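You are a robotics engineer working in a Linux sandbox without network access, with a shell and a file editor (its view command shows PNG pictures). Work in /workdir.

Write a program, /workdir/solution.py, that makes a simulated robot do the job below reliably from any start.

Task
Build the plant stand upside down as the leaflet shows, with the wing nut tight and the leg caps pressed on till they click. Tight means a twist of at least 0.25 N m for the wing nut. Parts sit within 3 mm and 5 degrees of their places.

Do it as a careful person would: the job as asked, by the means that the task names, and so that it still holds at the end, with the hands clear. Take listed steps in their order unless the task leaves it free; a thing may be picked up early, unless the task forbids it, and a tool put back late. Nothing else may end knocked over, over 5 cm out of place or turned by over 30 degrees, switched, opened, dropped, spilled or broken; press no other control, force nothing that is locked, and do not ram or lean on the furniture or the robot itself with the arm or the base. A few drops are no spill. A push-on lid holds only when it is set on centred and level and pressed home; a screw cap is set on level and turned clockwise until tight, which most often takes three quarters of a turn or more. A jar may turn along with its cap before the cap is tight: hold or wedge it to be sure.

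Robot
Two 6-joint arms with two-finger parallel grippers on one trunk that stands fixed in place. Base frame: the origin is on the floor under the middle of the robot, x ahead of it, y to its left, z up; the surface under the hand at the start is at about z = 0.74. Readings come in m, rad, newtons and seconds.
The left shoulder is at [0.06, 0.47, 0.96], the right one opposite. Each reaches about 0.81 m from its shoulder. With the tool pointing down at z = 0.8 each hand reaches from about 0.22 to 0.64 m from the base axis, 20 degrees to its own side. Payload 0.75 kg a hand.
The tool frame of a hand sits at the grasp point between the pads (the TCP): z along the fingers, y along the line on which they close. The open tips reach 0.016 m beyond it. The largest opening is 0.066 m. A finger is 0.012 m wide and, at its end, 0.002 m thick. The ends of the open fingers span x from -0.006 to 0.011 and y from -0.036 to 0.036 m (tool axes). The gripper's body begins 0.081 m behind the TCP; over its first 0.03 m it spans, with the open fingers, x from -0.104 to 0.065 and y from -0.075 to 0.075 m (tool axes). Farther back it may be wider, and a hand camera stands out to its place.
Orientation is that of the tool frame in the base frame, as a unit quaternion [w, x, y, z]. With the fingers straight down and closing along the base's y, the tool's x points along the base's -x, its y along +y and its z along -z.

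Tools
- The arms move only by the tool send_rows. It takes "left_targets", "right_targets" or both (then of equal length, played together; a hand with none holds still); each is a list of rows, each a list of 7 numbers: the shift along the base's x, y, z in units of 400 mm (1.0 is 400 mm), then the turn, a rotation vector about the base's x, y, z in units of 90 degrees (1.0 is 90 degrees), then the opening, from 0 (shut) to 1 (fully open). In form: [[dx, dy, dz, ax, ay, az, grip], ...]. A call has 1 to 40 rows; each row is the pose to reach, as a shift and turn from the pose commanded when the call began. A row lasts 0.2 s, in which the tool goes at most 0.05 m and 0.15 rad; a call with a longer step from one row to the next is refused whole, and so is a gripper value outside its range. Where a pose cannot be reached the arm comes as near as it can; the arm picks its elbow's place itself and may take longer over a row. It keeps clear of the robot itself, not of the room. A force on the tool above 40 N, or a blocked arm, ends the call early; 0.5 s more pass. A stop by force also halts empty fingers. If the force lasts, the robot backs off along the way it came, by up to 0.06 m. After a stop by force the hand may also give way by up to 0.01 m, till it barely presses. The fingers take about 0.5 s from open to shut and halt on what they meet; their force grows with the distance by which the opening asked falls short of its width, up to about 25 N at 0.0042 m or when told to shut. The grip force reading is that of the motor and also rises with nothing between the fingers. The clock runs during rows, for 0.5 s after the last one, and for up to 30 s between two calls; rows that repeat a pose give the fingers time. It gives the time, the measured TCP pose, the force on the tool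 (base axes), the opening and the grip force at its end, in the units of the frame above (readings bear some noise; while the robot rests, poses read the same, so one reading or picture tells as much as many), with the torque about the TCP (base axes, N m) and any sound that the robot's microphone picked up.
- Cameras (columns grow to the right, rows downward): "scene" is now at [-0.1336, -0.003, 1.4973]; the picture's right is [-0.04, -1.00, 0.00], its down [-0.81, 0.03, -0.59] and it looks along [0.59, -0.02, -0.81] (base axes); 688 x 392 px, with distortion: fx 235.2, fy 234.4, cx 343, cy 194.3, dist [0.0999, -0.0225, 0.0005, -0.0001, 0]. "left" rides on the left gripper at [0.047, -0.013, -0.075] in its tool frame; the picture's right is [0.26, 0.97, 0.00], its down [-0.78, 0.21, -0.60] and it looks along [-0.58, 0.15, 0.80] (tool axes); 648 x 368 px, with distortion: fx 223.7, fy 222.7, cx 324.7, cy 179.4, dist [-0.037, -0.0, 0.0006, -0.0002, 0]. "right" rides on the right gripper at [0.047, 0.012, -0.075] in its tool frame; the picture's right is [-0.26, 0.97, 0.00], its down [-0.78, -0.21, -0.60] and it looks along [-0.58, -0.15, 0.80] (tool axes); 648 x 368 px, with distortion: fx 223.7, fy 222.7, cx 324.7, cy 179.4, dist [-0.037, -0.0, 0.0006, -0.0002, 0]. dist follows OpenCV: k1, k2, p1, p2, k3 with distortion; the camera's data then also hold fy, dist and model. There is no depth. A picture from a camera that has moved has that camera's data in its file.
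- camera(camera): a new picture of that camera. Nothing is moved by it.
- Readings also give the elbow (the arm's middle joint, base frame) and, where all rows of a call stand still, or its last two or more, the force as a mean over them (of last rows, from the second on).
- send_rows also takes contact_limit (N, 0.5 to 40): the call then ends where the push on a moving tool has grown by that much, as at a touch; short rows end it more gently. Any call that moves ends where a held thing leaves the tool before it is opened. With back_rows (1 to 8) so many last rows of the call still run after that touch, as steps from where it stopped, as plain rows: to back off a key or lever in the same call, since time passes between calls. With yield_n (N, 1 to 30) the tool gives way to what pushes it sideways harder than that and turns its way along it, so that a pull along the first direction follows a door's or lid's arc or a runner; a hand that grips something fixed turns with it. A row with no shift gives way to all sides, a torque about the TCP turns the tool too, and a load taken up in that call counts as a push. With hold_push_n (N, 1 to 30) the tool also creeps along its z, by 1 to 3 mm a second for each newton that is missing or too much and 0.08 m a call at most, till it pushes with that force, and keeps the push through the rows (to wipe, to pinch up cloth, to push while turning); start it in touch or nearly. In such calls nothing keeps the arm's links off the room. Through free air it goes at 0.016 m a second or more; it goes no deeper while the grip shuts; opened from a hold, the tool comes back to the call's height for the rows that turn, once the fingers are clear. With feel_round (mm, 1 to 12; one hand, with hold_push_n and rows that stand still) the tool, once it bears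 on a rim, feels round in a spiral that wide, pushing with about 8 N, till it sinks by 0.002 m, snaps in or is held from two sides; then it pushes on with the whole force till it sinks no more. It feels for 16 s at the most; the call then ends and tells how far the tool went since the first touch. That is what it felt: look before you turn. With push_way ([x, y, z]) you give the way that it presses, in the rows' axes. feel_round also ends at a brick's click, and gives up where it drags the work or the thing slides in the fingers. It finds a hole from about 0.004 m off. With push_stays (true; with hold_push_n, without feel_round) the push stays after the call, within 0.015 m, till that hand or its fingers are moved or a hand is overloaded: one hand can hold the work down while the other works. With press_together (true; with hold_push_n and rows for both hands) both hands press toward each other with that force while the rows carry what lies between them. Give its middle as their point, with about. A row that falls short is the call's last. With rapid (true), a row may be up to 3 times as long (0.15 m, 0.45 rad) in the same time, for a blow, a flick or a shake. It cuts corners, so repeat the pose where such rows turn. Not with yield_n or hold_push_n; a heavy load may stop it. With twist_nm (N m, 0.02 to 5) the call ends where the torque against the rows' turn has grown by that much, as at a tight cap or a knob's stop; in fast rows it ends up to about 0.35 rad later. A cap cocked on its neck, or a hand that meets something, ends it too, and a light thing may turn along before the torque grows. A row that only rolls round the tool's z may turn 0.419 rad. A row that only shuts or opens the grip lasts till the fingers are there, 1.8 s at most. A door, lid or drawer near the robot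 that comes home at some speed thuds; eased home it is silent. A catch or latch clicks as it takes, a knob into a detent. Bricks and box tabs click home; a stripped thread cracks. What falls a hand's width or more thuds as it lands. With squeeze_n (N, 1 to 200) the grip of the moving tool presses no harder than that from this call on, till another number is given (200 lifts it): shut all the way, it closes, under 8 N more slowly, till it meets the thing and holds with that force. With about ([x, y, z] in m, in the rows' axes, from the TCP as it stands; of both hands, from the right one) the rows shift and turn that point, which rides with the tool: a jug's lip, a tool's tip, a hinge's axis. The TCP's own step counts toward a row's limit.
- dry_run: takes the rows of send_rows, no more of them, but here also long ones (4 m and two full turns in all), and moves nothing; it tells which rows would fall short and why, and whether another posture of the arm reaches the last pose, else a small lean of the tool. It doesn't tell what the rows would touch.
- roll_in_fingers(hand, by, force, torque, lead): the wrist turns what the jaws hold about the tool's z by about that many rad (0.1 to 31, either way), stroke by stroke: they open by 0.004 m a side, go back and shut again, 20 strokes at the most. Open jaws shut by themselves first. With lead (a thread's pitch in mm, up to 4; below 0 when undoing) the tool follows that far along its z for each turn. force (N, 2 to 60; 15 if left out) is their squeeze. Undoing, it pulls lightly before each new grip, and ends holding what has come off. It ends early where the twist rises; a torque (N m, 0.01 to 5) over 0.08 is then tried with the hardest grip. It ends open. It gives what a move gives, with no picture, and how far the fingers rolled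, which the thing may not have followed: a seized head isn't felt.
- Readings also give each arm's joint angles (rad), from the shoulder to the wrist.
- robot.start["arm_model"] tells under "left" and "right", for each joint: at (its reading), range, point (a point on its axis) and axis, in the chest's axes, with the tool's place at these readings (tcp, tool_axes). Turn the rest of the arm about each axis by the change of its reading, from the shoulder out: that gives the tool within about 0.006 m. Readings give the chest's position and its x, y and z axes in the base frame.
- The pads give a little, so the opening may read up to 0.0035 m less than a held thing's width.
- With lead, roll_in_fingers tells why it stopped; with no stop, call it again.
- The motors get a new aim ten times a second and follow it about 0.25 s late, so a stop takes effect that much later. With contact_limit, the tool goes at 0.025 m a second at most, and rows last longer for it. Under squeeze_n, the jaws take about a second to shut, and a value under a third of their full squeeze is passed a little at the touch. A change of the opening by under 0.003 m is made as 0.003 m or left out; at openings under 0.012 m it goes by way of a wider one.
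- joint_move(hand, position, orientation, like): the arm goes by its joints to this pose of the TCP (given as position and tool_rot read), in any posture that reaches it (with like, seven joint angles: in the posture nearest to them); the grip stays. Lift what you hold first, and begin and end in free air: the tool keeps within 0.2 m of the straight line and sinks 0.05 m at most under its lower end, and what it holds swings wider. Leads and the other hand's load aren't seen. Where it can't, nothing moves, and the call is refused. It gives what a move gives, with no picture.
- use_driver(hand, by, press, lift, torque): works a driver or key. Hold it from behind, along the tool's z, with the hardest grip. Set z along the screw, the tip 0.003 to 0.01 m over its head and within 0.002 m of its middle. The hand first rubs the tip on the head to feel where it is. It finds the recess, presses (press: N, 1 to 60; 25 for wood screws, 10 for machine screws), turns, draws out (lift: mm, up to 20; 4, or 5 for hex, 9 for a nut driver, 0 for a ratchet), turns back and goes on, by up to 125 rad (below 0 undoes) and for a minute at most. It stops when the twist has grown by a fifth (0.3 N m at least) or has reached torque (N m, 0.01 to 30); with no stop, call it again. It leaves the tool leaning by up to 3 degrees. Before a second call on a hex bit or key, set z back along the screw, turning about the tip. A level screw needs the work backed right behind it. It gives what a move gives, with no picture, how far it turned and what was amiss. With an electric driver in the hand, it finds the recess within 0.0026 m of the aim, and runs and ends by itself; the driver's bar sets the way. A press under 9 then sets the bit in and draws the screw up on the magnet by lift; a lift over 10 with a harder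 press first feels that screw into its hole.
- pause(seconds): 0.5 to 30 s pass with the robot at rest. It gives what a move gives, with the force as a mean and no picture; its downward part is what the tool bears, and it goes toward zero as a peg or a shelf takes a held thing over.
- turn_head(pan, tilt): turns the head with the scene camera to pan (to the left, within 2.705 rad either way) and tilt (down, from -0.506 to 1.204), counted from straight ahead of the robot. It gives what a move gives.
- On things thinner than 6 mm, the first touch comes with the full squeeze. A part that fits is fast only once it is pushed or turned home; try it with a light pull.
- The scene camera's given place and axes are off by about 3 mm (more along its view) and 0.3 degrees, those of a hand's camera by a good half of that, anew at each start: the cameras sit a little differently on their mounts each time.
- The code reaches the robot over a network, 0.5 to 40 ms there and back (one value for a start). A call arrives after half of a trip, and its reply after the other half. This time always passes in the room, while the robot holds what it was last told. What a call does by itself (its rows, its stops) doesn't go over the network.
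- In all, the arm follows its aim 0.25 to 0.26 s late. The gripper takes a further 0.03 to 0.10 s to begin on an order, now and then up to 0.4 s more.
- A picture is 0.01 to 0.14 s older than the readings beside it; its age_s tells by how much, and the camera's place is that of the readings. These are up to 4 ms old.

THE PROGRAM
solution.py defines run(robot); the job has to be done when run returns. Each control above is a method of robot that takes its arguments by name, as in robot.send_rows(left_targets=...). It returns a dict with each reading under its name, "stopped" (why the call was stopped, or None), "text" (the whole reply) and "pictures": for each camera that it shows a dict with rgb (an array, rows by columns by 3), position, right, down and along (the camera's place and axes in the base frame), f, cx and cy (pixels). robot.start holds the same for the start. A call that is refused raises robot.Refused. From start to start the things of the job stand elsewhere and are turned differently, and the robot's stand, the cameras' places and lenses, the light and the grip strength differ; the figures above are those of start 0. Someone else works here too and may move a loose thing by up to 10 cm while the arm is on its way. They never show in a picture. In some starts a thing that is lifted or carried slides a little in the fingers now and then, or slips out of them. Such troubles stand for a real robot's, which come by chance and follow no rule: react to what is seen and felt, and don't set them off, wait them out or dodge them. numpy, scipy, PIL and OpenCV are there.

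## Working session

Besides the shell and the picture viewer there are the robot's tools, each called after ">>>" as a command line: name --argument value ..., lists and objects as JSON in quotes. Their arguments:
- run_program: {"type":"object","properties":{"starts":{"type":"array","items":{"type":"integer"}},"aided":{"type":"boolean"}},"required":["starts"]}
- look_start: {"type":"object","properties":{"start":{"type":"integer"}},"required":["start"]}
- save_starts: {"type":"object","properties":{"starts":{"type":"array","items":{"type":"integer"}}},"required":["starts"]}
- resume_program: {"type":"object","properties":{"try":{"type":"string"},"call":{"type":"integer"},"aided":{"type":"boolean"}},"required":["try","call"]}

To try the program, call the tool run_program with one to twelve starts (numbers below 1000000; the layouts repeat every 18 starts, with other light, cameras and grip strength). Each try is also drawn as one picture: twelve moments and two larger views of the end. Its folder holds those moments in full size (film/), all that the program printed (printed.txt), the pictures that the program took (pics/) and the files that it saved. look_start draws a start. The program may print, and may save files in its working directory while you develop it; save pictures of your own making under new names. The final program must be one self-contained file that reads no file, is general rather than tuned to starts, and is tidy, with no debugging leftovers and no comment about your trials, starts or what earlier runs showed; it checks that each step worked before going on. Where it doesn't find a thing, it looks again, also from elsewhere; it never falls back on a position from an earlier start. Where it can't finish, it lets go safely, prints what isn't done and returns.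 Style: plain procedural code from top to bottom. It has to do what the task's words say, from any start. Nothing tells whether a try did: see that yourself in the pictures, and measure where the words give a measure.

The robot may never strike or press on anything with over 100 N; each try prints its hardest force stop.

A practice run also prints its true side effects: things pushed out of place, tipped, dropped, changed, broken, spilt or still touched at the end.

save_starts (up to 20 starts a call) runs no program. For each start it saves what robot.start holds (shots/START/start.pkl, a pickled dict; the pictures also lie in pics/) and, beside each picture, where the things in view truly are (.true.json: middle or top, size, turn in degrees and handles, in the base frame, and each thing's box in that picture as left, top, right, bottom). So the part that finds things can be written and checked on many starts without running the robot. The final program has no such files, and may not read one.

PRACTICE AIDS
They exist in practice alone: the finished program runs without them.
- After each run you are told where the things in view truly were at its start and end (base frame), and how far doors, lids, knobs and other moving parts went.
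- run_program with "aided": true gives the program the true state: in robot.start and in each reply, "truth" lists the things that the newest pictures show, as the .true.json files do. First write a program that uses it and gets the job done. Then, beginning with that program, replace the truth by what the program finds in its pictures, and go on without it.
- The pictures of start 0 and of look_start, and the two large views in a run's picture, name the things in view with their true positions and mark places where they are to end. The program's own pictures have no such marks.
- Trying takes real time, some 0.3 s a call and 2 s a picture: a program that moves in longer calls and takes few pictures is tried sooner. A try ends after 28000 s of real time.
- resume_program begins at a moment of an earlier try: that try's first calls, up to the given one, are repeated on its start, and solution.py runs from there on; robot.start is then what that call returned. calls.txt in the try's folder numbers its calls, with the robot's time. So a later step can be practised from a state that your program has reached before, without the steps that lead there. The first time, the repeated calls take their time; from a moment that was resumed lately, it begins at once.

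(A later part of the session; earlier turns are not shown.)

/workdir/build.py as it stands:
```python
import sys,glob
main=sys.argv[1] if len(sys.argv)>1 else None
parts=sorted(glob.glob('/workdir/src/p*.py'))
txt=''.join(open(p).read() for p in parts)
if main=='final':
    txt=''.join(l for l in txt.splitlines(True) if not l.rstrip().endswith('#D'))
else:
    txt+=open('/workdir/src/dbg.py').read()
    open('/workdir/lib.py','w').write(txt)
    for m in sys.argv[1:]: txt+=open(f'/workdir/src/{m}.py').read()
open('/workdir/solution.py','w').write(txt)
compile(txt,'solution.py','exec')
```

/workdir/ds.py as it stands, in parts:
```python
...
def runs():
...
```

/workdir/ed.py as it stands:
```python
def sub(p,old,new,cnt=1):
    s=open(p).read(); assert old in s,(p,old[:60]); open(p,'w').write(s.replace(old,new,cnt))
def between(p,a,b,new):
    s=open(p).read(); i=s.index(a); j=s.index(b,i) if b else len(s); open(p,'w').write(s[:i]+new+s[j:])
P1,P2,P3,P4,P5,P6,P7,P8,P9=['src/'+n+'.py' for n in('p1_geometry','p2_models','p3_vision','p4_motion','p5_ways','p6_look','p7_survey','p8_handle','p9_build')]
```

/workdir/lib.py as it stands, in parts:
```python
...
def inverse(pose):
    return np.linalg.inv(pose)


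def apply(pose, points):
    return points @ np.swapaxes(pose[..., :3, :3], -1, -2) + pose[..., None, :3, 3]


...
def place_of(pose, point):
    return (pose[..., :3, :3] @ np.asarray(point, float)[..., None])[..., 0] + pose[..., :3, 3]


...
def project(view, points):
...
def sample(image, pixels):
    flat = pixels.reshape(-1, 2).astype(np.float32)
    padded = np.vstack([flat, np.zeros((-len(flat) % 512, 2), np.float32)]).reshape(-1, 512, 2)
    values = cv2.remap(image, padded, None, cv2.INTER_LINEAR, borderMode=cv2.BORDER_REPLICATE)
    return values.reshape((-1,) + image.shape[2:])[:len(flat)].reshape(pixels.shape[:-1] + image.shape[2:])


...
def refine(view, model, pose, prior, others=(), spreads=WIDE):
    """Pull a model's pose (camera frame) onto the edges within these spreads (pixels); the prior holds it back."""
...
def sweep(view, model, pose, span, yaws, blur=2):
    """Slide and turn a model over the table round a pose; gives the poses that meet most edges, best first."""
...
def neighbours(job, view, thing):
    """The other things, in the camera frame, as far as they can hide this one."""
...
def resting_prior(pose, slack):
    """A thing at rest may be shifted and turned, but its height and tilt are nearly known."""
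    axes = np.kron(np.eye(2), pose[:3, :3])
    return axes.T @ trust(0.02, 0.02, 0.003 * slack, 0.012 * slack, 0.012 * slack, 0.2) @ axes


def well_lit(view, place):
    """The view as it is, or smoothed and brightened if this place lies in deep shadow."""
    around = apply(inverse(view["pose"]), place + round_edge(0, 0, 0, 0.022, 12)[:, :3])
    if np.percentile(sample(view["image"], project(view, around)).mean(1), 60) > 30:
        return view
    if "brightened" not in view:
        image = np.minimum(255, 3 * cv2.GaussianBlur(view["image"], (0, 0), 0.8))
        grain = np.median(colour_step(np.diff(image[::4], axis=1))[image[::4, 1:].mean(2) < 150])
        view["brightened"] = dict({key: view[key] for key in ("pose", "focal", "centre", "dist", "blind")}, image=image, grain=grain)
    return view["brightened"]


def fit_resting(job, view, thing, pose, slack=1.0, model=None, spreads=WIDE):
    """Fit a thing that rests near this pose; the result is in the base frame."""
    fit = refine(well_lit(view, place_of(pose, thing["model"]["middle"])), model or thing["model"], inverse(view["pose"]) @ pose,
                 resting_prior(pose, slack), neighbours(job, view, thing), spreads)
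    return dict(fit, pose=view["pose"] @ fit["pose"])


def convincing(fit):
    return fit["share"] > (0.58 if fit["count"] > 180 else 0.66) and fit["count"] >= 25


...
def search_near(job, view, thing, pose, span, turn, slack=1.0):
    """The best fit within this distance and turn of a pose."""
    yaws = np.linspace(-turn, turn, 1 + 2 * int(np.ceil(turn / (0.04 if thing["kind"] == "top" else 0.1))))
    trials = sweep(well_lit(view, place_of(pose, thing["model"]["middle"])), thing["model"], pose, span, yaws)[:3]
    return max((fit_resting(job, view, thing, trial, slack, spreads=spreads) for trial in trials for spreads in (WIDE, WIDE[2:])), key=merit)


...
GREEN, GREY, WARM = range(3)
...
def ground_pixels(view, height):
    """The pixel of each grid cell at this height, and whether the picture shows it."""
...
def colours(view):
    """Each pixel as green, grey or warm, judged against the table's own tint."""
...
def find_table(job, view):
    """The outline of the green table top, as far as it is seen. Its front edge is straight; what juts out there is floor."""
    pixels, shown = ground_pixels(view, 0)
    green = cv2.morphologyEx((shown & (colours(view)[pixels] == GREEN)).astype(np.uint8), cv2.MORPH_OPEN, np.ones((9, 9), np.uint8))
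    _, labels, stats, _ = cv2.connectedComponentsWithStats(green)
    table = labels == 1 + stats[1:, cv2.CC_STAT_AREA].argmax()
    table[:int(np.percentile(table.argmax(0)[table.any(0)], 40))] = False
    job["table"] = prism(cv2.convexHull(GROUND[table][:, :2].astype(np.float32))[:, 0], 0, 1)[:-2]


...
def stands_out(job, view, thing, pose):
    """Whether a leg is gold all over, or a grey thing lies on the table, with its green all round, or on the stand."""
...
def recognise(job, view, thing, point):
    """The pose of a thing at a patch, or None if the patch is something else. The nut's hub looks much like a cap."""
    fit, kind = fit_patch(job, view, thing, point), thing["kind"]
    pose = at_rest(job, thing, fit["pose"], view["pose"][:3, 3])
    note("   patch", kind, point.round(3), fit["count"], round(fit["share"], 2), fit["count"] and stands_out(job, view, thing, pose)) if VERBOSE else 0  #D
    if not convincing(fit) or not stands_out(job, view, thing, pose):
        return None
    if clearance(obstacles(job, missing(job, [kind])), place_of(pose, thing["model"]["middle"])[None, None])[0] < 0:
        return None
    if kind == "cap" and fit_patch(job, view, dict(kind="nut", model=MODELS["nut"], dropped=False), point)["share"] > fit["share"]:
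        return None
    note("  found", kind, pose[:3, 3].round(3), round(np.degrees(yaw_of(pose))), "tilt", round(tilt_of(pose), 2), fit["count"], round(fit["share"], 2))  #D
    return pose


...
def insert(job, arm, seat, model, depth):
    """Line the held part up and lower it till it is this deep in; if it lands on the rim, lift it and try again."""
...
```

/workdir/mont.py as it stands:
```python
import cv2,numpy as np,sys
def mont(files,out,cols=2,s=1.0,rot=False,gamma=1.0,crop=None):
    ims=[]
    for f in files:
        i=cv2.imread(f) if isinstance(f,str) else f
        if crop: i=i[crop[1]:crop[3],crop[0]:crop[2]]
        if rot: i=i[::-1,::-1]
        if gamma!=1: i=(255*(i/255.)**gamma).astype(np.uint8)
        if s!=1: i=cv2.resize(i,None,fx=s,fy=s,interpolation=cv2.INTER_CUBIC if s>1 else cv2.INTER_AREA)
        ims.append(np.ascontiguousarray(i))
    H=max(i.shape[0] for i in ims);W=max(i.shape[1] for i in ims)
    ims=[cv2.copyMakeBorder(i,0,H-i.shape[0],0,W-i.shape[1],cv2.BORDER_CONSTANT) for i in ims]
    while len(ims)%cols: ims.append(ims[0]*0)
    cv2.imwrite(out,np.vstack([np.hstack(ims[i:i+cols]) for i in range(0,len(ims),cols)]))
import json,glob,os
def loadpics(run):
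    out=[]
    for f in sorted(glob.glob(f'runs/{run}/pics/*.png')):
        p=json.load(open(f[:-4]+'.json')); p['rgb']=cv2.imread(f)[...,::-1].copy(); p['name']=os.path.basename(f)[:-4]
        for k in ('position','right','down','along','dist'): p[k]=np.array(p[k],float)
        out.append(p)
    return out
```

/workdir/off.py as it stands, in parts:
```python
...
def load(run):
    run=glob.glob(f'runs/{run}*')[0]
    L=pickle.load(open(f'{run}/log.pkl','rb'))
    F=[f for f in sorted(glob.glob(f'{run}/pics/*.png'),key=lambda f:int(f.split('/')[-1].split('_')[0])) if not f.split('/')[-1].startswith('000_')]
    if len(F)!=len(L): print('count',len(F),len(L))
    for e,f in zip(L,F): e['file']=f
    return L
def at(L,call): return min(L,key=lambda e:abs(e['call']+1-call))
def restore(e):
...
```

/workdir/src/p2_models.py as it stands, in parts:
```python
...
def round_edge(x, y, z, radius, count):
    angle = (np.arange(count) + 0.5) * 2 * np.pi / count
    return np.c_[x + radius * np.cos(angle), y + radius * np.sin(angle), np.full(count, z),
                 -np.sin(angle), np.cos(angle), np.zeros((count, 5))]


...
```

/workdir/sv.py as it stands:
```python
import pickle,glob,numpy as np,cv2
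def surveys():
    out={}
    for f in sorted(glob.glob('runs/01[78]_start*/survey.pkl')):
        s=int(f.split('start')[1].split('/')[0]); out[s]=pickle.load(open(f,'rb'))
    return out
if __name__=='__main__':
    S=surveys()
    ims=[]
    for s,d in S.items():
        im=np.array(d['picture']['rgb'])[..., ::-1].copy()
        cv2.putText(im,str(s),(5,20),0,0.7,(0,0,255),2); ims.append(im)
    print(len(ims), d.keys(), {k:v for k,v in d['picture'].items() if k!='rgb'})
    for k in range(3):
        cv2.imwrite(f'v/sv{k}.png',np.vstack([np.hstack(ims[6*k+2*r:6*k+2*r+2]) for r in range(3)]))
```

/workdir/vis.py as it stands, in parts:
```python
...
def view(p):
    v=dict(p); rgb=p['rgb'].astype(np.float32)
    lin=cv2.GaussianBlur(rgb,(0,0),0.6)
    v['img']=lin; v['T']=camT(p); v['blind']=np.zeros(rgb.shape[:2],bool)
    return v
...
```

```bash
cd /workdir && cat > v/t1.py <<'E'
import sys; sys.path.insert(0,'.')
from off import *
import lib
for r,calls in (('031_start170',(596,633,676)),('031_start174',(588,682))):
    L=load(r)
    for c in calls:
        e=at(L,c); job,arm,v=restore(e); top=job['top']
        w=well_lit(v,top['pose'][:3,3])
        f=refine(v,top['model'],inverse(v['pose'])@top['pose'],resting_prior(top['pose'],1),neighbours(job,v,top))
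        g=fit_resting(job,v,top,top['pose'])
        print(r,e['call']+1,'brightened',w is not v,'plain',f['count'],round(f['share'],2),'as run',g['count'],round(g['share'],2))
E
python v/t1.py; head -60 runs/031_start179/notes.txt | cut -c1-160 | grep -v calib
```

```text
031_start170 596 brightened True plain 639 0.85 as run 406 0.54
031_start170 633 brightened True plain 645 0.84 as run 432 0.57
031_start170 676 brightened True plain 627 0.82 as run 426 0.56
031_start174 588 brightened True plain 608 0.89 as run 374 0.55
031_start174 682 brightened True plain 615 0.81 as run 398 0.52
mount 1.0
mount 0.99
== get_bearings call 3 t 0
  found top [ 0.399 -0.119  0.76 ] 11 tilt 0.0 303 0.91
  found leg [0.374 0.05  0.74 ] 27 tilt 0.0 257 0.92
  found leg [0.599 0.118 0.74 ] 122 tilt 0.0 249 0.94
  found leg [ 0.435 -0.531  0.74 ] 146 tilt 0.0 278 0.95
  found leg [ 0.526 -0.523  0.74 ] -3 tilt 0.0 253 0.89
  found disc [0.423 0.31  0.74 ] 0 tilt 0.0 146 0.92
  found cap [ 0.385 -0.342  0.74 ] -27 tilt 0.0 56 0.84
  found cap [ 0.417 -0.4    0.74 ] 37 tilt 0.0 102 0.98
  found cap [ 0.597 -0.237  0.74 ] -17 tilt 0.0 97 1.0
  watch leg 1.0 0.31 26 0.14 [-0.1 29.3  1. ] call 50
  found leg [0.611 0.011 0.74 ] 120 tilt 0.0 238 1.0
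SETBACK the leg has been moved call 50
== get_bearings call 50 t 10
  found leg [0.374 0.05  0.74 ] 27 tilt 0.0 257 0.92
  found leg [0.607 0.019 0.74 ] 119 tilt 0.0 239 0.9
  found disc [0.423 0.31  0.74 ] 0 tilt 0.0 146 0.92
  found nut [0.662 0.241 0.74 ] -9 tilt 0.0 107 0.94
SETBACK the leg is not to be seen call 113
== get_bearings call 113 t 17
  found leg [0.374 0.05  0.74 ] 26 tilt 0.0 256 0.91
  found leg [0.607 0.019 0.74 ] 119 tilt 0.0 238 0.89
  found disc [0.423 0.31  0.74 ] 0 tilt 0.0 146 0.92
  found nut [0.659 0.239 0.74 ] -10 tilt 0.0 117 0.95
SETBACK the leg is not to be seen call 168
== get_bearings call 168 t 25
  found leg [0.374 0.05  0.74 ] 27 tilt 0.0 257 0.92
  found leg [0.607 0.019 0.74 ] 119 tilt 0.0 236 0.89
  found disc [0.423 0.31  0.74 ] 0 tilt 0.0 145 0.92
  found nut [0.659 0.24  0.74 ] -9 tilt 0.0 102 0.95
SETBACK the leg is not to be seen call 222
== get_bearings call 222 t 31
  found leg [0.374 0.05  0.74 ] 27 tilt 0.0 257 0.92
  found leg [0.607 0.018 0.74 ] 119 tilt 0.0 237 0.89
  found disc [0.423 0.31  0.74 ] 0 tilt 0.0 145 0.92
  found nut [0.658 0.241 0.74 ] -9 tilt 0.0 104 0.81
SETBACK the leg is not to be seen call 282
== get_bearings call 282 t 39
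  found leg [0.374 0.05  0.74 ] 27 tilt 0.0 257 0.92
  found leg [0.607 0.019 0.74 ] 119 tilt 0.0 239 0.9
  found disc [0.423 0.31  0.74 ] 0 tilt 0.0 146 0.92
  found nut [0.658 0.241 0.74 ] -9 tilt 0.0 100 0.81
SETBACK the leg is not to be seen call 341
== get_bearings call 341 t 46
  found leg [0.374 0.05  0.74 ] 27 tilt 0.0 257 0.92
  found leg [0.607 0.019 0.74 ] 119 tilt 0.0 241 0.91
  found disc [0.423 0.31  0.74 ] 0 tilt 0.0 146 0.92
  found nut [0.66  0.241 0.74 ] -9 tilt 0.0 117 0.9
```

```bash
cd /workdir && cat > v/t2.py <<'E'
import sys; sys.path.insert(0,'.')
from off import *
L=[e for e in load('031_start179') if e['arm'] is None]
print([e['call'] for e in L][:6]); ims=[]
for e in (L[0],[e for e in L if e['call']>50][0]):
    job,_,v=restore(e); pixels,shown=ground_pixels(v,0)
    green=cv2.morphologyEx((shown&(colours(v)[pixels]==GREEN)).astype(np.uint8),cv2.MORPH_OPEN,np.ones((9,9),np.uint8))
    n,labels,stats,_=cv2.connectedComponentsWithStats(green); print(stats[1:,4])
    ims.append(np.hstack([cv2.resize(v['rgb'][...,::-1],(688,392)),cv2.resize(cv2.applyColorMap((labels*50%256).astype(np.uint8),2)[::-1,::-1],(640,392),interpolation=0)]))
cv2.imwrite('v/a.png',np.vstack(ims))
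E
python v/t2.py
```

```text
[5, 51, 57, 114, 120, 169]
[34050]
[16777 17305    50]
```

View /workdir/v/a.png

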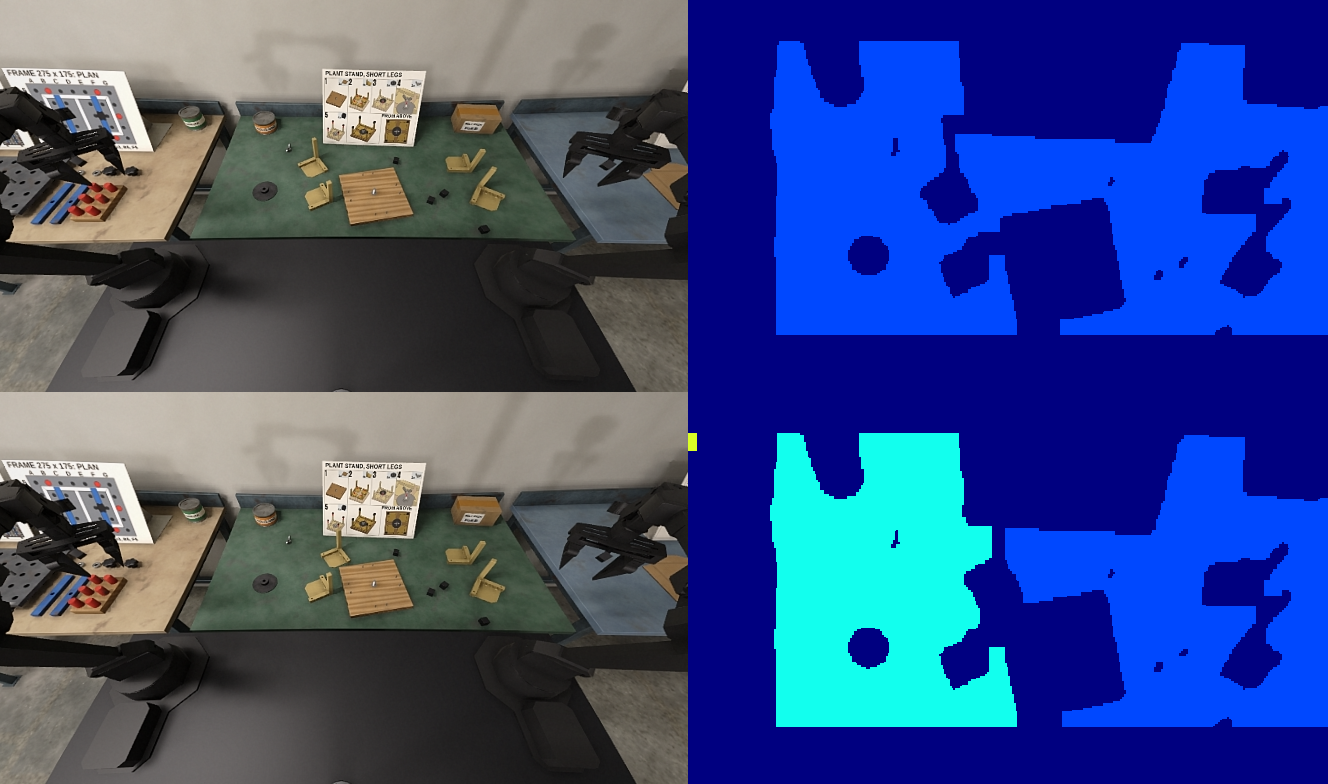

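```bash
cd /workdir && cat runs/0[23]*/notes.txt | grep "found top" | awk '{print $NF, $(NF-1)}' | sort -n | head -12 | tr '\n' ';'; echo; python - <<'E'
from ed import *
sub(P6,'''def well_lit(view, place):
    """The view as it is, or smoothed and brightened if this place lies in deep shadow."""
    around = apply(inverse(view["pose"]), place + round_edge(0, 0, 0, 0.022, 12)[:, :3])
    if np.percentile(sample(view["image"], project(view, around)).mean(1), 60) > 30:
        return view
''','''def well_lit(view, thing, pose):
    """The view as it is, or smoothed and brightened for a cap that lies in deep shadow."""
    around = apply(inverse(view["pose"]), place_of(pose, thing["model"]["middle"]) + round_edge(0, 0, 0, 0.022, 12)[:, :3])
    if thing["kind"] != "cap" or np.percentile(sample(view["image"], project(view, around)).mean(1), 60) > 30:
        return view
''')
sub(P6,'''    fit = refine(well_lit(view, place_of(pose, thing["model"]["middle"])), model or thing["model"], inverse(view["pose"]) @ pose,
''','''    fit = refine(well_lit(view, thing, pose), model or thing["model"], inverse(view["pose"]) @ pose,
''')
sub(P6,'''sweep(well_lit(view, place_of(pose, thing["model"]["middle"])), thing''','''sweep(well_lit(view, thing, pose), thing''')
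sub(P7,'''    """The outline of the green table top, as far as it is seen. Its front edge is straight; what juts out there is floor."""''',
'''    """The outline of the green table top, which the things on it may cut into pieces. Its front edge is straight; what juts out there is floor."""''')
sub(P7,'''    table = labels == 1 + stats[1:, cv2.CC_STAT_AREA].argmax()
''','''    areas = stats[:, cv2.CC_STAT_AREA]
    table = (labels > 0) & (areas[labels] > 0.15 * areas[1:].max())
''')
sub(P7,'''    if not convincing(fit) or not stands_out(job, view, thing, pose):
        return None
''','''    if not convincing(fit) or not stands_out(job, view, thing, pose):
        return None
    if kind == "top" and (fit["share"] < 0.7 or (thing["seen before"] and np.linalg.norm(pose[:3, 3] - thing["last place"]) > 0.15)):
        return None
''')
E
python build.py xrun; cat > v/t3.py <<'E'
import sys; sys.path.insert(0,'.')
from ds import *
for name,s,L in runs():
    job,_,v=restore(L[0]); pixels,shown=ground_pixels(v,0)
    green=cv2.morphologyEx((shown&(colours(v)[pixels]==GREEN)).astype(np.uint8),cv2.MORPH_OPEN,np.ones((9,9),np.uint8))
    n,labels,stats,_=cv2.connectedComponentsWithStats(green); a=np.sort(stats[1:,4])[::-1]
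    if len(a)>1 and a[1]>0.02*a[0]: print(name,a[:3])
E
python v/t3.py; grep -n "calibrate_arm\|top\[\"pose\"\] = \|top\[\"pose\"\]= " src/*.py | cut -c1-170
```

```text
0.65 499;0.77 445;0.79 278;0.79 928;0.8 631;0.81 307;0.82 270;0.82 290;0.83 276;0.83 312;0.83 312;0.83 314;
src/p6_look.py:109:def calibrate_arm(job, arm):
src/p6_look.py:132:        arm["offsets"], top["pose"] = np.zeros(6), None
src/p9_build.py:161:            calibrate_arm(job, job[hand])
src/xlook.py:15:            try: calibrate_arm(job, job[hand])
```

>>> run_program --starts '[187,188,189,192,195,196,197,198,199,201,202,203]'

```text
start 187: the program ran to its end; ended at 1209 s after 638 calls; force stops 0; side effects: none; picture: runs/032_start187/film.png
truly, at the start (base frame, m): oak top middle [0.449, 0.046, 0.764], turned -35.0 degrees; short gold leg middle [0.322, 0.329, 0.8], turned -180.0 degrees; short gold leg middle [0.437, -0.227, 0.8], turned 112.0 degrees; short gold leg middle [0.595, -0.377, 0.8], turned -133.0 degrees; short gold leg middle [0.589, 0.457, 0.8], turned 48.0 degrees; clamp disc middle [0.368, 0.46, 0.748], turned 174.0 degrees; leg cap middle [0.532, -0.163, 0.75], turned 40.0 degrees; leg cap middle [0.632, -0.171, 0.75], turned 24.0 degrees; leg cap middle [0.289, -0.492, 0.75], turned -129.0 degrees; wing nut middle [0.489, 0.246, 0.753], turned -7.0 degrees
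truly, at the end (base frame, m): oak top middle [0.376, 0.04, 0.764], turned -12.0 degrees; short gold leg middle [0.444, 0.085, 0.82], turned 168.0 degrees; short gold leg middle [0.421, -0.027, 0.82], turned 78.0 degrees; short gold leg middle [0.309, -0.004, 0.82], turned -12.0 degrees; short gold leg middle [0.333, 0.108, 0.82], turned -102.0 degrees; clamp disc middle [0.376, 0.04, 0.771], turned 109.0 degrees; leg cap middle [0.301, 0.155, 0.876], turned 78.0 degrees; leg cap middle [0.491, 0.116, 0.876], turned 78.0 degrees; leg cap middle [0.452, -0.074, 0.876], turned -11.0 degrees; leg cap middle [0.262, -0.034, 0.876], turned 79.0 degrees; wing nut middle [0.376, 0.04, 0.791], turned 157.0 degrees
The stand is built.
1 setbacks

start 188: the program ran to its end; ended at 1393 s after 717 calls; force stops 0; side effects: none; picture: runs/032_start188/film.png
truly, at the start (base frame, m): oak top middle [0.4, 0.032, 0.764], turned -86.0 degrees; short gold leg middle [0.37, 0.254, 0.8], turned 33.0 degrees; short gold leg middle [0.414, -0.216, 0.8], turned -101.0 degrees; short gold leg middle [0.572, -0.235, 0.8], turned 123.0 degrees; short gold leg middle [0.528, 0.258, 0.8], turned -126.0 degrees; clamp disc middle [0.377, 0.47, 0.748], turned -121.0 degrees; leg cap middle [0.301, -0.179, 0.75], turned 169.0 degrees; leg cap middle [0.328, -0.321, 0.75], turned -158.0 degrees; leg cap middle [0.423, -0.348, 0.75], turned 67.0 degrees; leg cap middle [0.302, -0.46, 0.75], turned -63.0 degrees; wing nut middle [0.509, 0.378, 0.753], turned -30.0 degrees
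truly, at the end (base frame, m): oak top middle [0.355, -0.013, 0.764], turned -86.0 degrees; short gold leg middle [0.408, 0.048, 0.82], turned -175.0 degrees; short gold leg middle [0.415, -0.066, 0.82], turned 94.0 degrees; short gold leg middle [0.303, -0.074, 0.82], turned 4.0 degrees; short gold leg middle [0.295, 0.039, 0.82], turned -86.0 degrees; clamp disc middle [0.355, -0.013, 0.771], turned 175.0 degrees; leg cap middle [0.444, 0.092, 0.876], turned -176.0 degrees; leg cap middle [0.252, 0.076, 0.876], turned -86.0 degrees; leg cap middle [0.266, -0.117, 0.876], turned -176.0 degrees; leg cap middle [0.458, -0.103, 0.876], turned -86.0 degrees; wing nut middle [0.355, -0.013, 0.791], turned 128.0 degrees
The stand is built.
2 setbacks

start 189: the program ran to its end; ended at 1281 s after 664 calls; force stops 0; side effects: none; picture: runs/032_start189/film.png
truly, at the start (base frame, m): oak top middle [0.451, -0.098, 0.764], turned -94.0 degrees; short gold leg middle [0.328, 0.13, 0.8], turned -148.0 degrees; short gold leg middle [0.313, -0.325, 0.8], turned -144.0 degrees; short gold leg middle [0.518, -0.378, 0.8], turned 164.0 degrees; short gold leg middle [0.511, 0.128, 0.8], turned 11.0 degrees; clamp disc middle [0.337, 0.39, 0.748], turned -99.0 degrees; leg cap middle [0.399, -0.435, 0.75], turned 133.0 degrees; leg cap middle [0.46, -0.506, 0.75], turned 82.0 degrees; leg cap middle [0.417, -0.371, 0.75], turned -78.0 degrees; leg cap middle [0.28, -0.485, 0.75], turned -58.0 degrees; wing nut middle [0.516, 0.228, 0.753], turned 117.0 degrees; leaflet middle [0.721, -0.117, 0.873], turned -93.0 degrees
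truly, at the end (base frame, m): oak top middle [0.357, 0.01, 0.764], turned -94.0 degrees; short gold leg middle [0.418, 0.063, 0.82], turned 176.0 degrees; short gold leg middle [0.41, -0.051, 0.82], turned 86.0 degrees; short gold leg middle [0.297, -0.043, 0.82], turned -4.0 degrees; short gold leg middle [0.305, 0.07, 0.82], turned -94.0 degrees; clamp disc middle [0.357, 0.01, 0.771], turned -145.0 degrees; leg cap middle [0.461, 0.1, 0.876], turned -94.0 degrees; leg cap middle [0.254, -0.08, 0.876], turned 176.0 degrees; leg cap middle [0.268, 0.113, 0.876], turned -94.0 degrees; leg cap middle [0.448, -0.093, 0.876], turned -4.0 degrees; wing nut middle [0.357, 0.01, 0.791], turned -27.0 degrees; stop pin middle [0.27, 0.89, 0.77], turned -90.0 degrees; stop pin middle [0.32, 0.89, 0.77], turned -90.0 degrees; stop pin middle [0.37, 0.89, 0.77], turned -90.0 degrees; pin holder middle [0.32, 0.915, 0.751], turned -90.0 degrees; stop pin middle [0.27, 0.94, 0.77], turned -90.0 degrees
The stand is built.
1 setbacks

start 192: the program ran to its end; ended at 1330 s after 659 calls; force stops 0; side effects: none; picture: runs/032_start192/film.png
truly, at the start (base frame, m): oak top middle [0.537, 0.084, 0.764], turned -100.0 degrees; short gold leg middle [0.388, 0.396, 0.8], turned -109.0 degrees; short gold leg middle [0.408, -0.193, 0.8], turned 125.0 degrees; short gold leg middle [0.677, -0.224, 0.8], turned 171.0 degrees; short gold leg middle [0.618, 0.3, 0.8], turned -76.0 degrees; clamp disc middle [0.464, 0.568, 0.748], turned -85.0 degrees; leg cap middle [0.476, -0.374, 0.75], turned 114.0 degrees; leg cap middle [0.453, -0.423, 0.75], turned 95.0 degrees; leg cap middle [0.511, -0.247, 0.75], turned -79.0 degrees; leg cap middle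 [0.511, -0.291, 0.75], turned -74.0 degrees; wing nut middle [0.618, 0.428, 0.753], turned 71.0 degrees
truly, at the end (base frame, m): oak top middle [0.395, 0.039, 0.764], turned -101.0 degrees; short gold leg middle [0.462, 0.084, 0.82], turned 170.0 degrees; short gold leg middle [0.441, -0.027, 0.82], turned 80.0 degrees; short gold leg middle [0.329, -0.007, 0.82], turned -10.0 degrees; short gold leg middle [0.35, 0.105, 0.82], turned -100.0 degrees; clamp disc middle [0.396, 0.038, 0.771], turned -161.0 degrees; leg cap middle [0.282, -0.039, 0.876], turned 169.0 degrees; leg cap middle [0.473, -0.074, 0.876], turned -100.0 degrees; leg cap middle [0.509, 0.116, 0.876], turned 80.0 degrees; leg cap middle [0.317, 0.152, 0.876], turned -11.0 degrees; wing nut middle [0.395, 0.039, 0.791], turned 143.0 degrees
The stand is built.
0 setbacks

start 195: the program ran to its end; ended at 1290 s after 648 calls; force stops 0; side effects: none; picture: runs/032_start195/film.png
truly, at the start (base frame, m): oak top middle [0.462, 0.034, 0.764], turned -85.0 degrees; short gold leg middle [0.378, 0.299, 0.8], turned 146.0 degrees; short gold leg middle [0.443, -0.236, 0.8], turned 147.0 degrees; short gold leg middle [0.602, -0.216, 0.8], turned 98.0 degrees; short gold leg middle [0.561, 0.241, 0.8], turned 167.0 degrees; clamp disc middle [0.462, 0.5, 0.748], turned 120.0 degrees; leg cap middle [0.452, -0.394, 0.75], turned 121.0 degrees; leg cap middle [0.331, -0.129, 0.75], turned -9.0 degrees; leg cap middle [0.556, -0.435, 0.75], turned 70.0 degrees; leg cap middle [0.553, -0.131, 0.75], turned -3.0 degrees; wing nut middle [0.626, 0.351, 0.753], turned -12.0 degrees; leaflet middle [0.797, 0.106, 0.873], turned -98.0 degrees
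truly, at the end (base frame, m): oak top middle [0.376, -0.013, 0.764], turned -79.0 degrees; short gold leg middle [0.422, 0.054, 0.82], turned -169.0 degrees; short gold leg middle [0.442, -0.059, 0.82], turned 101.0 degrees; short gold leg middle [0.331, -0.079, 0.82], turned 11.0 degrees; short gold leg middle [0.31, 0.032, 0.82], turned -79.0 degrees; clamp disc middle [0.376, -0.012, 0.771], turned 63.0 degrees; leg cap middle [0.489, -0.09, 0.876], turned 100.0 degrees; leg cap middle [0.453, 0.101, 0.876], turned -169.0 degrees; leg cap middle [0.3, -0.125, 0.876], turned -169.0 degrees; leg cap middle [0.263, 0.064, 0.876], turned 11.0 degrees; wing nut middle [0.376, -0.013, 0.791], turned 163.0 degrees
The stand is built.
2 setbacks

start 196: the program ran to its end; ended at 1195 s after 631 calls; force stops 0; side effects: none; picture: runs/032_start196/film.png
truly, at the start (base frame, m): oak top middle [0.381, 0.033, 0.764], turned -87.0 degrees; short gold leg middle [0.596, 0.369, 0.8], turned -86.0 degrees; short gold leg middle [0.559, -0.314, 0.8], turned 86.0 degrees; short gold leg middle [0.554, -0.198, 0.8], turned 1.0 degrees; short gold leg middle [0.444, 0.284, 0.8], turned -76.0 degrees; clamp disc middle [0.396, 0.437, 0.748], turned 14.0 degrees; leg cap middle [0.364, -0.472, 0.75], turned -112.0 degrees; leg cap middle [0.458, -0.348, 0.75], turned -23.0 degrees; leg cap middle [0.266, -0.195, 0.75], turned 168.0 degrees; leg cap middle [0.599, -0.409, 0.75], turned -5.0 degrees; wing nut middle [0.305, 0.295, 0.753], turned 48.0 degrees; leaflet middle [0.739, 0.077, 0.873], turned -85.0 degrees
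truly, at the end (base frame, m): oak top middle [0.358, -0.026, 0.764], turned -86.0 degrees; short gold leg middle [0.297, 0.028, 0.82], turned -86.0 degrees; short gold leg middle [0.305, -0.087, 0.82], turned 4.0 degrees; short gold leg middle [0.419, -0.079, 0.82], turned 94.0 degrees; short gold leg middle [0.412, 0.036, 0.82], turned -176.0 degrees; clamp disc middle [0.358, -0.025, 0.771], turned -49.0 degrees; leg cap middle [0.461, -0.116, 0.876], turned -86.0 degrees; leg cap middle [0.254, 0.065, 0.876], turned 3.0 degrees; leg cap middle [0.449, 0.078, 0.876], turned -176.0 degrees; leg cap middle [0.268, -0.13, 0.876], turned 94.0 degrees; wing nut middle [0.358, -0.026, 0.791], turned 139.0 degrees
The stand is built.
1 setbacks

start 197: the program ran to its end; ended at 1463 s after 757 calls; force stops 0; side effects: none; picture: runs/032_start197/film.png
truly, at the start (base frame, m): oak top middle [0.407, -0.125, 0.764], turned -79.0 degrees; short gold leg middle [0.399, 0.099, 0.8], turned 27.0 degrees; short gold leg middle [0.577, -0.495, 0.8], turned -3.0 degrees; short gold leg middle [0.387, -0.551, 0.8], turned 147.0 degrees; short gold leg middle [0.552, 0.126, 0.8], turned 122.0 degrees; clamp disc middle [0.431, 0.308, 0.748], turned -135.0 degrees; leg cap middle [0.257, -0.493, 0.75], turned 14.0 degrees; leg cap middle [0.38, -0.341, 0.75], turned 153.0 degrees; leg cap middle [0.412, -0.398, 0.75], turned -52.0 degrees; leg cap middle [0.591, -0.237, 0.75], turned -17.0 degrees; wing nut middle [0.663, 0.243, 0.753], turned -9.0 degrees
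truly, at the end (base frame, m): oak top middle [0.345, -0.001, 0.764], turned -84.0 degrees; short gold leg middle [0.395, 0.062, 0.82], turned -173.0 degrees; short gold leg middle [0.295, -0.064, 0.82], turned 6.0 degrees; short gold leg middle [0.407, -0.052, 0.82], turned 96.0 degrees; short gold leg middle [0.282, 0.05, 0.82], turned -84.0 degrees; clamp disc middle [0.344, -0.001, 0.771], turned -173.0 degrees; leg cap middle [0.452, -0.087, 0.876], turned 6.0 degrees; leg cap middle [0.43, 0.107, 0.876], turned -174.0 degrees; leg cap middle [0.26, -0.108, 0.876], turned 7.0 degrees; leg cap middle [0.238, 0.085, 0.876], turned 6.0 degrees; wing nut middle [0.345, -0.001, 0.791], turned 126.0 degrees; stop pin middle [0.32, 0.84, 0.77], turned -90.0 degrees; stop pin middle [0.37, 0.84, 0.77], turned -90.0 degrees; stop pin middle [0.42, 0.84, 0.77], turned -90.0 degrees; stop pin middle [0.32, 0.89, 0.77], turned -90.0 degrees; pin holder middle [0.37, 0.865, 0.751], turned -90.0 degrees
The stand is built.
3 setbacks

start 198: the program ran to its end; ended at 1353 s after 650 calls; force stops 0; side effects: none; picture: runs/032_start198/film.png
truly, at the start (base frame, m): oak top middle [0.486, -0.124, 0.764], turned 17.0 degrees; short gold leg middle [0.348, 0.148, 0.8], turned -111.0 degrees; short gold leg middle [0.325, -0.562, 0.8], turned 140.0 degrees; short gold leg middle [0.499, -0.385, 0.8], turned -90.0 degrees; short gold leg middle [0.495, 0.159, 0.8], turned -159.0 degrees; clamp disc middle [0.326, 0.296, 0.748], turned 9.0 degrees; leg cap middle [0.295, -0.368, 0.75], turned -114.0 degrees; leg cap middle [0.266, -0.261, 0.75], turned -3.0 degrees; leg cap middle [0.315, -0.306, 0.75], turned 44.0 degrees; leg cap middle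 [0.626, -0.364, 0.75], turned 89.0 degrees; wing nut middle [0.502, 0.375, 0.753], turned -33.0 degrees
truly, at the end (base frame, m): oak top middle [0.345, -0.001, 0.764], turned 10.0 degrees; short gold leg middle [0.39, 0.065, 0.82], turned -169.0 degrees; short gold leg middle [0.41, -0.048, 0.82], turned 100.0 degrees; short gold leg middle [0.299, -0.067, 0.82], turned 10.0 degrees; short gold leg middle [0.278, 0.044, 0.82], turned -80.0 degrees; clamp disc middle [0.344, -0.002, 0.771], turned -24.0 degrees; leg cap middle [0.457, -0.08, 0.876], turned -170.0 degrees; leg cap middle [0.422, 0.112, 0.876], turned 10.0 degrees; leg cap middle [0.232, 0.077, 0.876], turned 10.0 degrees; leg cap middle [0.267, -0.114, 0.876], turned 10.0 degrees; wing nut middle [0.345, -0.001, 0.791], turned 125.0 degrees; stop pin middle [0.32, 0.89, 0.77], turned -90.0 degrees; stop pin middle [0.37, 0.89, 0.77], turned -90.0 degrees; stop pin middle [0.42, 0.89, 0.77], turned -90.0 degrees; stop pin middle [0.32, 0.94, 0.77], turned -90.0 degrees; pin holder middle [0.37, 0.915, 0.751], turned -90.0 degrees
The stand is built.
1 setbacks

start 199: the program ran to its end; ended at 1429 s after 727 calls; force stops 0; side effects: none; picture: runs/032_start199/film.png
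truly, at the start (base frame, m): oak top middle [0.465, -0.134, 0.764], turned 177.0 degrees; short gold leg middle [0.388, 0.083, 0.8], turned -83.0 degrees; short gold leg middle [0.398, -0.399, 0.8], turned -109.0 degrees; short gold leg middle [0.479, -0.608, 0.8], turned -116.0 degrees; short gold leg middle [0.588, 0.099, 0.8], turned -42.0 degrees; clamp disc middle [0.531, 0.287, 0.748], turned 69.0 degrees; leg cap middle [0.38, -0.495, 0.75], turned -80.0 degrees; leg cap middle [0.539, -0.321, 0.75], turned -76.0 degrees; leg cap middle [0.337, -0.554, 0.75], turned -172.0 degrees; leg cap middle [0.549, -0.405, 0.75], turned -96.0 degrees; wing nut middle [0.375, 0.218, 0.753], turned 81.0 degrees; leaflet middle [0.794, -0.037, 0.873], turned -95.0 degrees
truly, at the end (base frame, m): oak top middle [0.374, -0.001, 0.764], turned -173.0 degrees; short gold leg middle [0.425, 0.062, 0.82], turned -173.0 degrees; short gold leg middle [0.439, -0.05, 0.82], turned 97.0 degrees; short gold leg middle [0.325, -0.064, 0.82], turned 7.0 degrees; short gold leg middle [0.312, 0.048, 0.82], turned -83.0 degrees; clamp disc middle [0.375, -0.001, 0.771], turned 15.0 degrees; leg cap middle [0.291, -0.108, 0.876], turned 7.0 degrees; leg cap middle [0.267, 0.083, 0.876], turned -83.0 degrees; leg cap middle [0.483, -0.085, 0.876], turned -173.0 degrees; leg cap middle [0.46, 0.106, 0.876], turned -83.0 degrees; wing nut middle [0.374, -0.001, 0.791], turned -23.0 degrees; stop pin middle [0.37, 0.84, 0.77], turned -90.0 degrees; stop pin middle [0.42, 0.84, 0.77], turned -90.0 degrees; stop pin middle [0.37, 0.89, 0.77], turned -90.0 degrees; stop pin middle [0.47, 0.84, 0.77], turned -90.0 degrees; pin holder middle [0.42, 0.865, 0.751], turned -90.0 degrees
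The stand is built.
1 setbacks

start 201: the program ran to its end; ended at 1392 s after 707 calls; force stops 0; side effects: none; picture: runs/032_start201/film.png
truly, at the start (base frame, m): oak top middle [0.479, -0.057, 0.764], turned -9.0 degrees; short gold leg middle [0.395, 0.19, 0.8], turned -162.0 degrees; short gold leg middle [0.411, -0.323, 0.8], turned 91.0 degrees; short gold leg middle [0.612, -0.35, 0.8], turned 96.0 degrees; short gold leg middle [0.544, 0.24, 0.8], turned -74.0 degrees; clamp disc middle [0.365, 0.326, 0.748], turned -5.0 degrees; leg cap middle [0.552, -0.472, 0.75], turned -105.0 degrees; leg cap middle [0.567, -0.241, 0.75], turned -141.0 degrees; leg cap middle [0.39, -0.445, 0.75], turned 80.0 degrees; leg cap middle [0.439, -0.404, 0.75], turned -156.0 degrees; wing nut middle [0.717, 0.327, 0.753], turned -14.0 degrees
truly, at the end (base frame, m): oak top middle [0.387, 0.032, 0.764], turned -9.0 degrees; short gold leg middle [0.452, 0.079, 0.82], turned 171.0 degrees; short gold leg middle [0.434, -0.033, 0.82], turned 81.0 degrees; short gold leg middle [0.323, -0.015, 0.82], turned -9.0 degrees; short gold leg middle [0.34, 0.097, 0.82], turned -99.0 degrees; clamp disc middle [0.388, 0.032, 0.771], turned -38.0 degrees; leg cap middle [0.277, -0.048, 0.876], turned -10.0 degrees; leg cap middle [0.498, 0.113, 0.876], turned -8.0 degrees; leg cap middle [0.467, -0.079, 0.876], turned -100.0 degrees; leg cap middle [0.307, 0.142, 0.876], turned -98.0 degrees; wing nut middle [0.387, 0.032, 0.791], turned 78.0 degrees; stop pin middle [0.37, 0.89, 0.77], turned -90.0 degrees; stop pin middle [0.42, 0.89, 0.77], turned -90.0 degrees; stop pin middle [0.47, 0.89, 0.77], turned -90.0 degrees; stop pin middle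 [0.37, 0.94, 0.77], turned -90.0 degrees; pin holder middle [0.42, 0.915, 0.751], turned -90.0 degrees
The stand is built.
2 setbacks

start 202: the program ran to its end; ended at 1345 s after 686 calls; force stops 0; side effects: none; picture: runs/032_start202/film.png
truly, at the start (base frame, m): oak top middle [0.472, -0.12, 0.764], turned -176.0 degrees; short gold leg middle [0.452, 0.123, 0.8], turned 69.0 degrees; short gold leg middle [0.379, -0.534, 0.8], turned -146.0 degrees; short gold leg middle [0.459, -0.352, 0.8], turned 9.0 degrees; short gold leg middle [0.606, 0.108, 0.8], turned -51.0 degrees; clamp disc middle [0.446, 0.305, 0.748], turned 112.0 degrees; leg cap middle [0.561, -0.356, 0.75], turned -160.0 degrees; leg cap middle [0.314, -0.207, 0.75], turned -95.0 degrees; leg cap middle [0.545, -0.469, 0.75], turned -144.0 degrees; leg cap middle [0.315, -0.061, 0.75], turned -174.0 degrees; wing nut middle [0.601, 0.28, 0.753], turned -119.0 degrees
truly, at the end (base frame, m): oak top middle [0.363, -0.014, 0.764], turned -176.0 degrees; short gold leg middle [0.416, 0.048, 0.82], turned -176.0 degrees; short gold leg middle [0.424, -0.067, 0.82], turned 95.0 degrees; short gold leg middle [0.311, -0.074, 0.82], turned 4.0 degrees; short gold leg middle [0.303, 0.038, 0.82], turned -86.0 degrees; clamp disc middle [0.363, -0.013, 0.771], turned 71.0 degrees; leg cap middle [0.274, -0.117, 0.876], turned -86.0 degrees; leg cap middle [0.453, 0.091, 0.876], turned -86.0 degrees; leg cap middle [0.468, -0.103, 0.876], turned -176.0 degrees; leg cap middle [0.26, 0.075, 0.876], turned -175.0 degrees; wing nut middle [0.363, -0.014, 0.791], turned 4.0 degrees; stop pin middle [0.37, 0.89, 0.77], turned -90.0 degrees; stop pin middle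 [0.42, 0.89, 0.77], turned -90.0 degrees; stop pin middle [0.47, 0.89, 0.77], turned -90.0 degrees; stop pin middle [0.37, 0.94, 0.77], turned -90.0 degrees; pin holder middle [0.42, 0.915, 0.751], turned -90.0 degrees
The stand is built.
1 setbacks

start 203: the program ran to its end; ended at 1360 s after 707 calls; force stops 0; side effects: none; picture: runs/032_start203/film.png
truly, at the start (base frame, m): oak top middle [0.41, 0.075, 0.764], turned -90.0 degrees; short gold leg middle [0.34, 0.26, 0.8], turned -87.0 degrees; short gold leg middle [0.335, -0.165, 0.8], turned -16.0 degrees; short gold leg middle [0.491, -0.155, 0.8], turned 92.0 degrees; short gold leg middle [0.515, 0.294, 0.8], turned 113.0 degrees; clamp disc middle [0.365, 0.561, 0.748], turned -106.0 degrees; leg cap middle [0.558, -0.327, 0.75], turned 116.0 degrees; leg cap middle [0.37, -0.303, 0.75], turned 82.0 degrees; leg cap middle [0.33, -0.259, 0.75], turned -170.0 degrees; leg cap middle [0.315, -0.394, 0.75], turned 27.0 degrees; wing nut middle [0.247, 0.464, 0.753], turned -98.0 degrees; leaflet middle [0.703, 0.037, 0.873], turned -91.0 degrees
truly, at the end (base frame, m): oak top middle [0.346, 0.001, 0.764], turned -90.0 degrees; short gold leg middle [0.403, 0.058, 0.82], turned 179.0 degrees; short gold leg middle [0.403, -0.055, 0.82], turned 90.0 degrees; short gold leg middle [0.288, -0.055, 0.82], turned 0.0 degrees; short gold leg middle [0.289, 0.059, 0.82], turned -90.0 degrees; clamp disc middle [0.346, 0.001, 0.771], turned -174.0 degrees; leg cap middle [0.248, -0.095, 0.876], turned 180.0 degrees; leg cap middle [0.444, 0.098, 0.876], turned 179.0 degrees; leg cap middle [0.249, 0.099, 0.876], turned 180.0 degrees; leg cap middle [0.443, -0.096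, 0.876], turned 0.0 degrees; wing nut middle [0.346, 0.001, 0.791], turned 136.0 degrees
The stand is built.
2 setbacks
```

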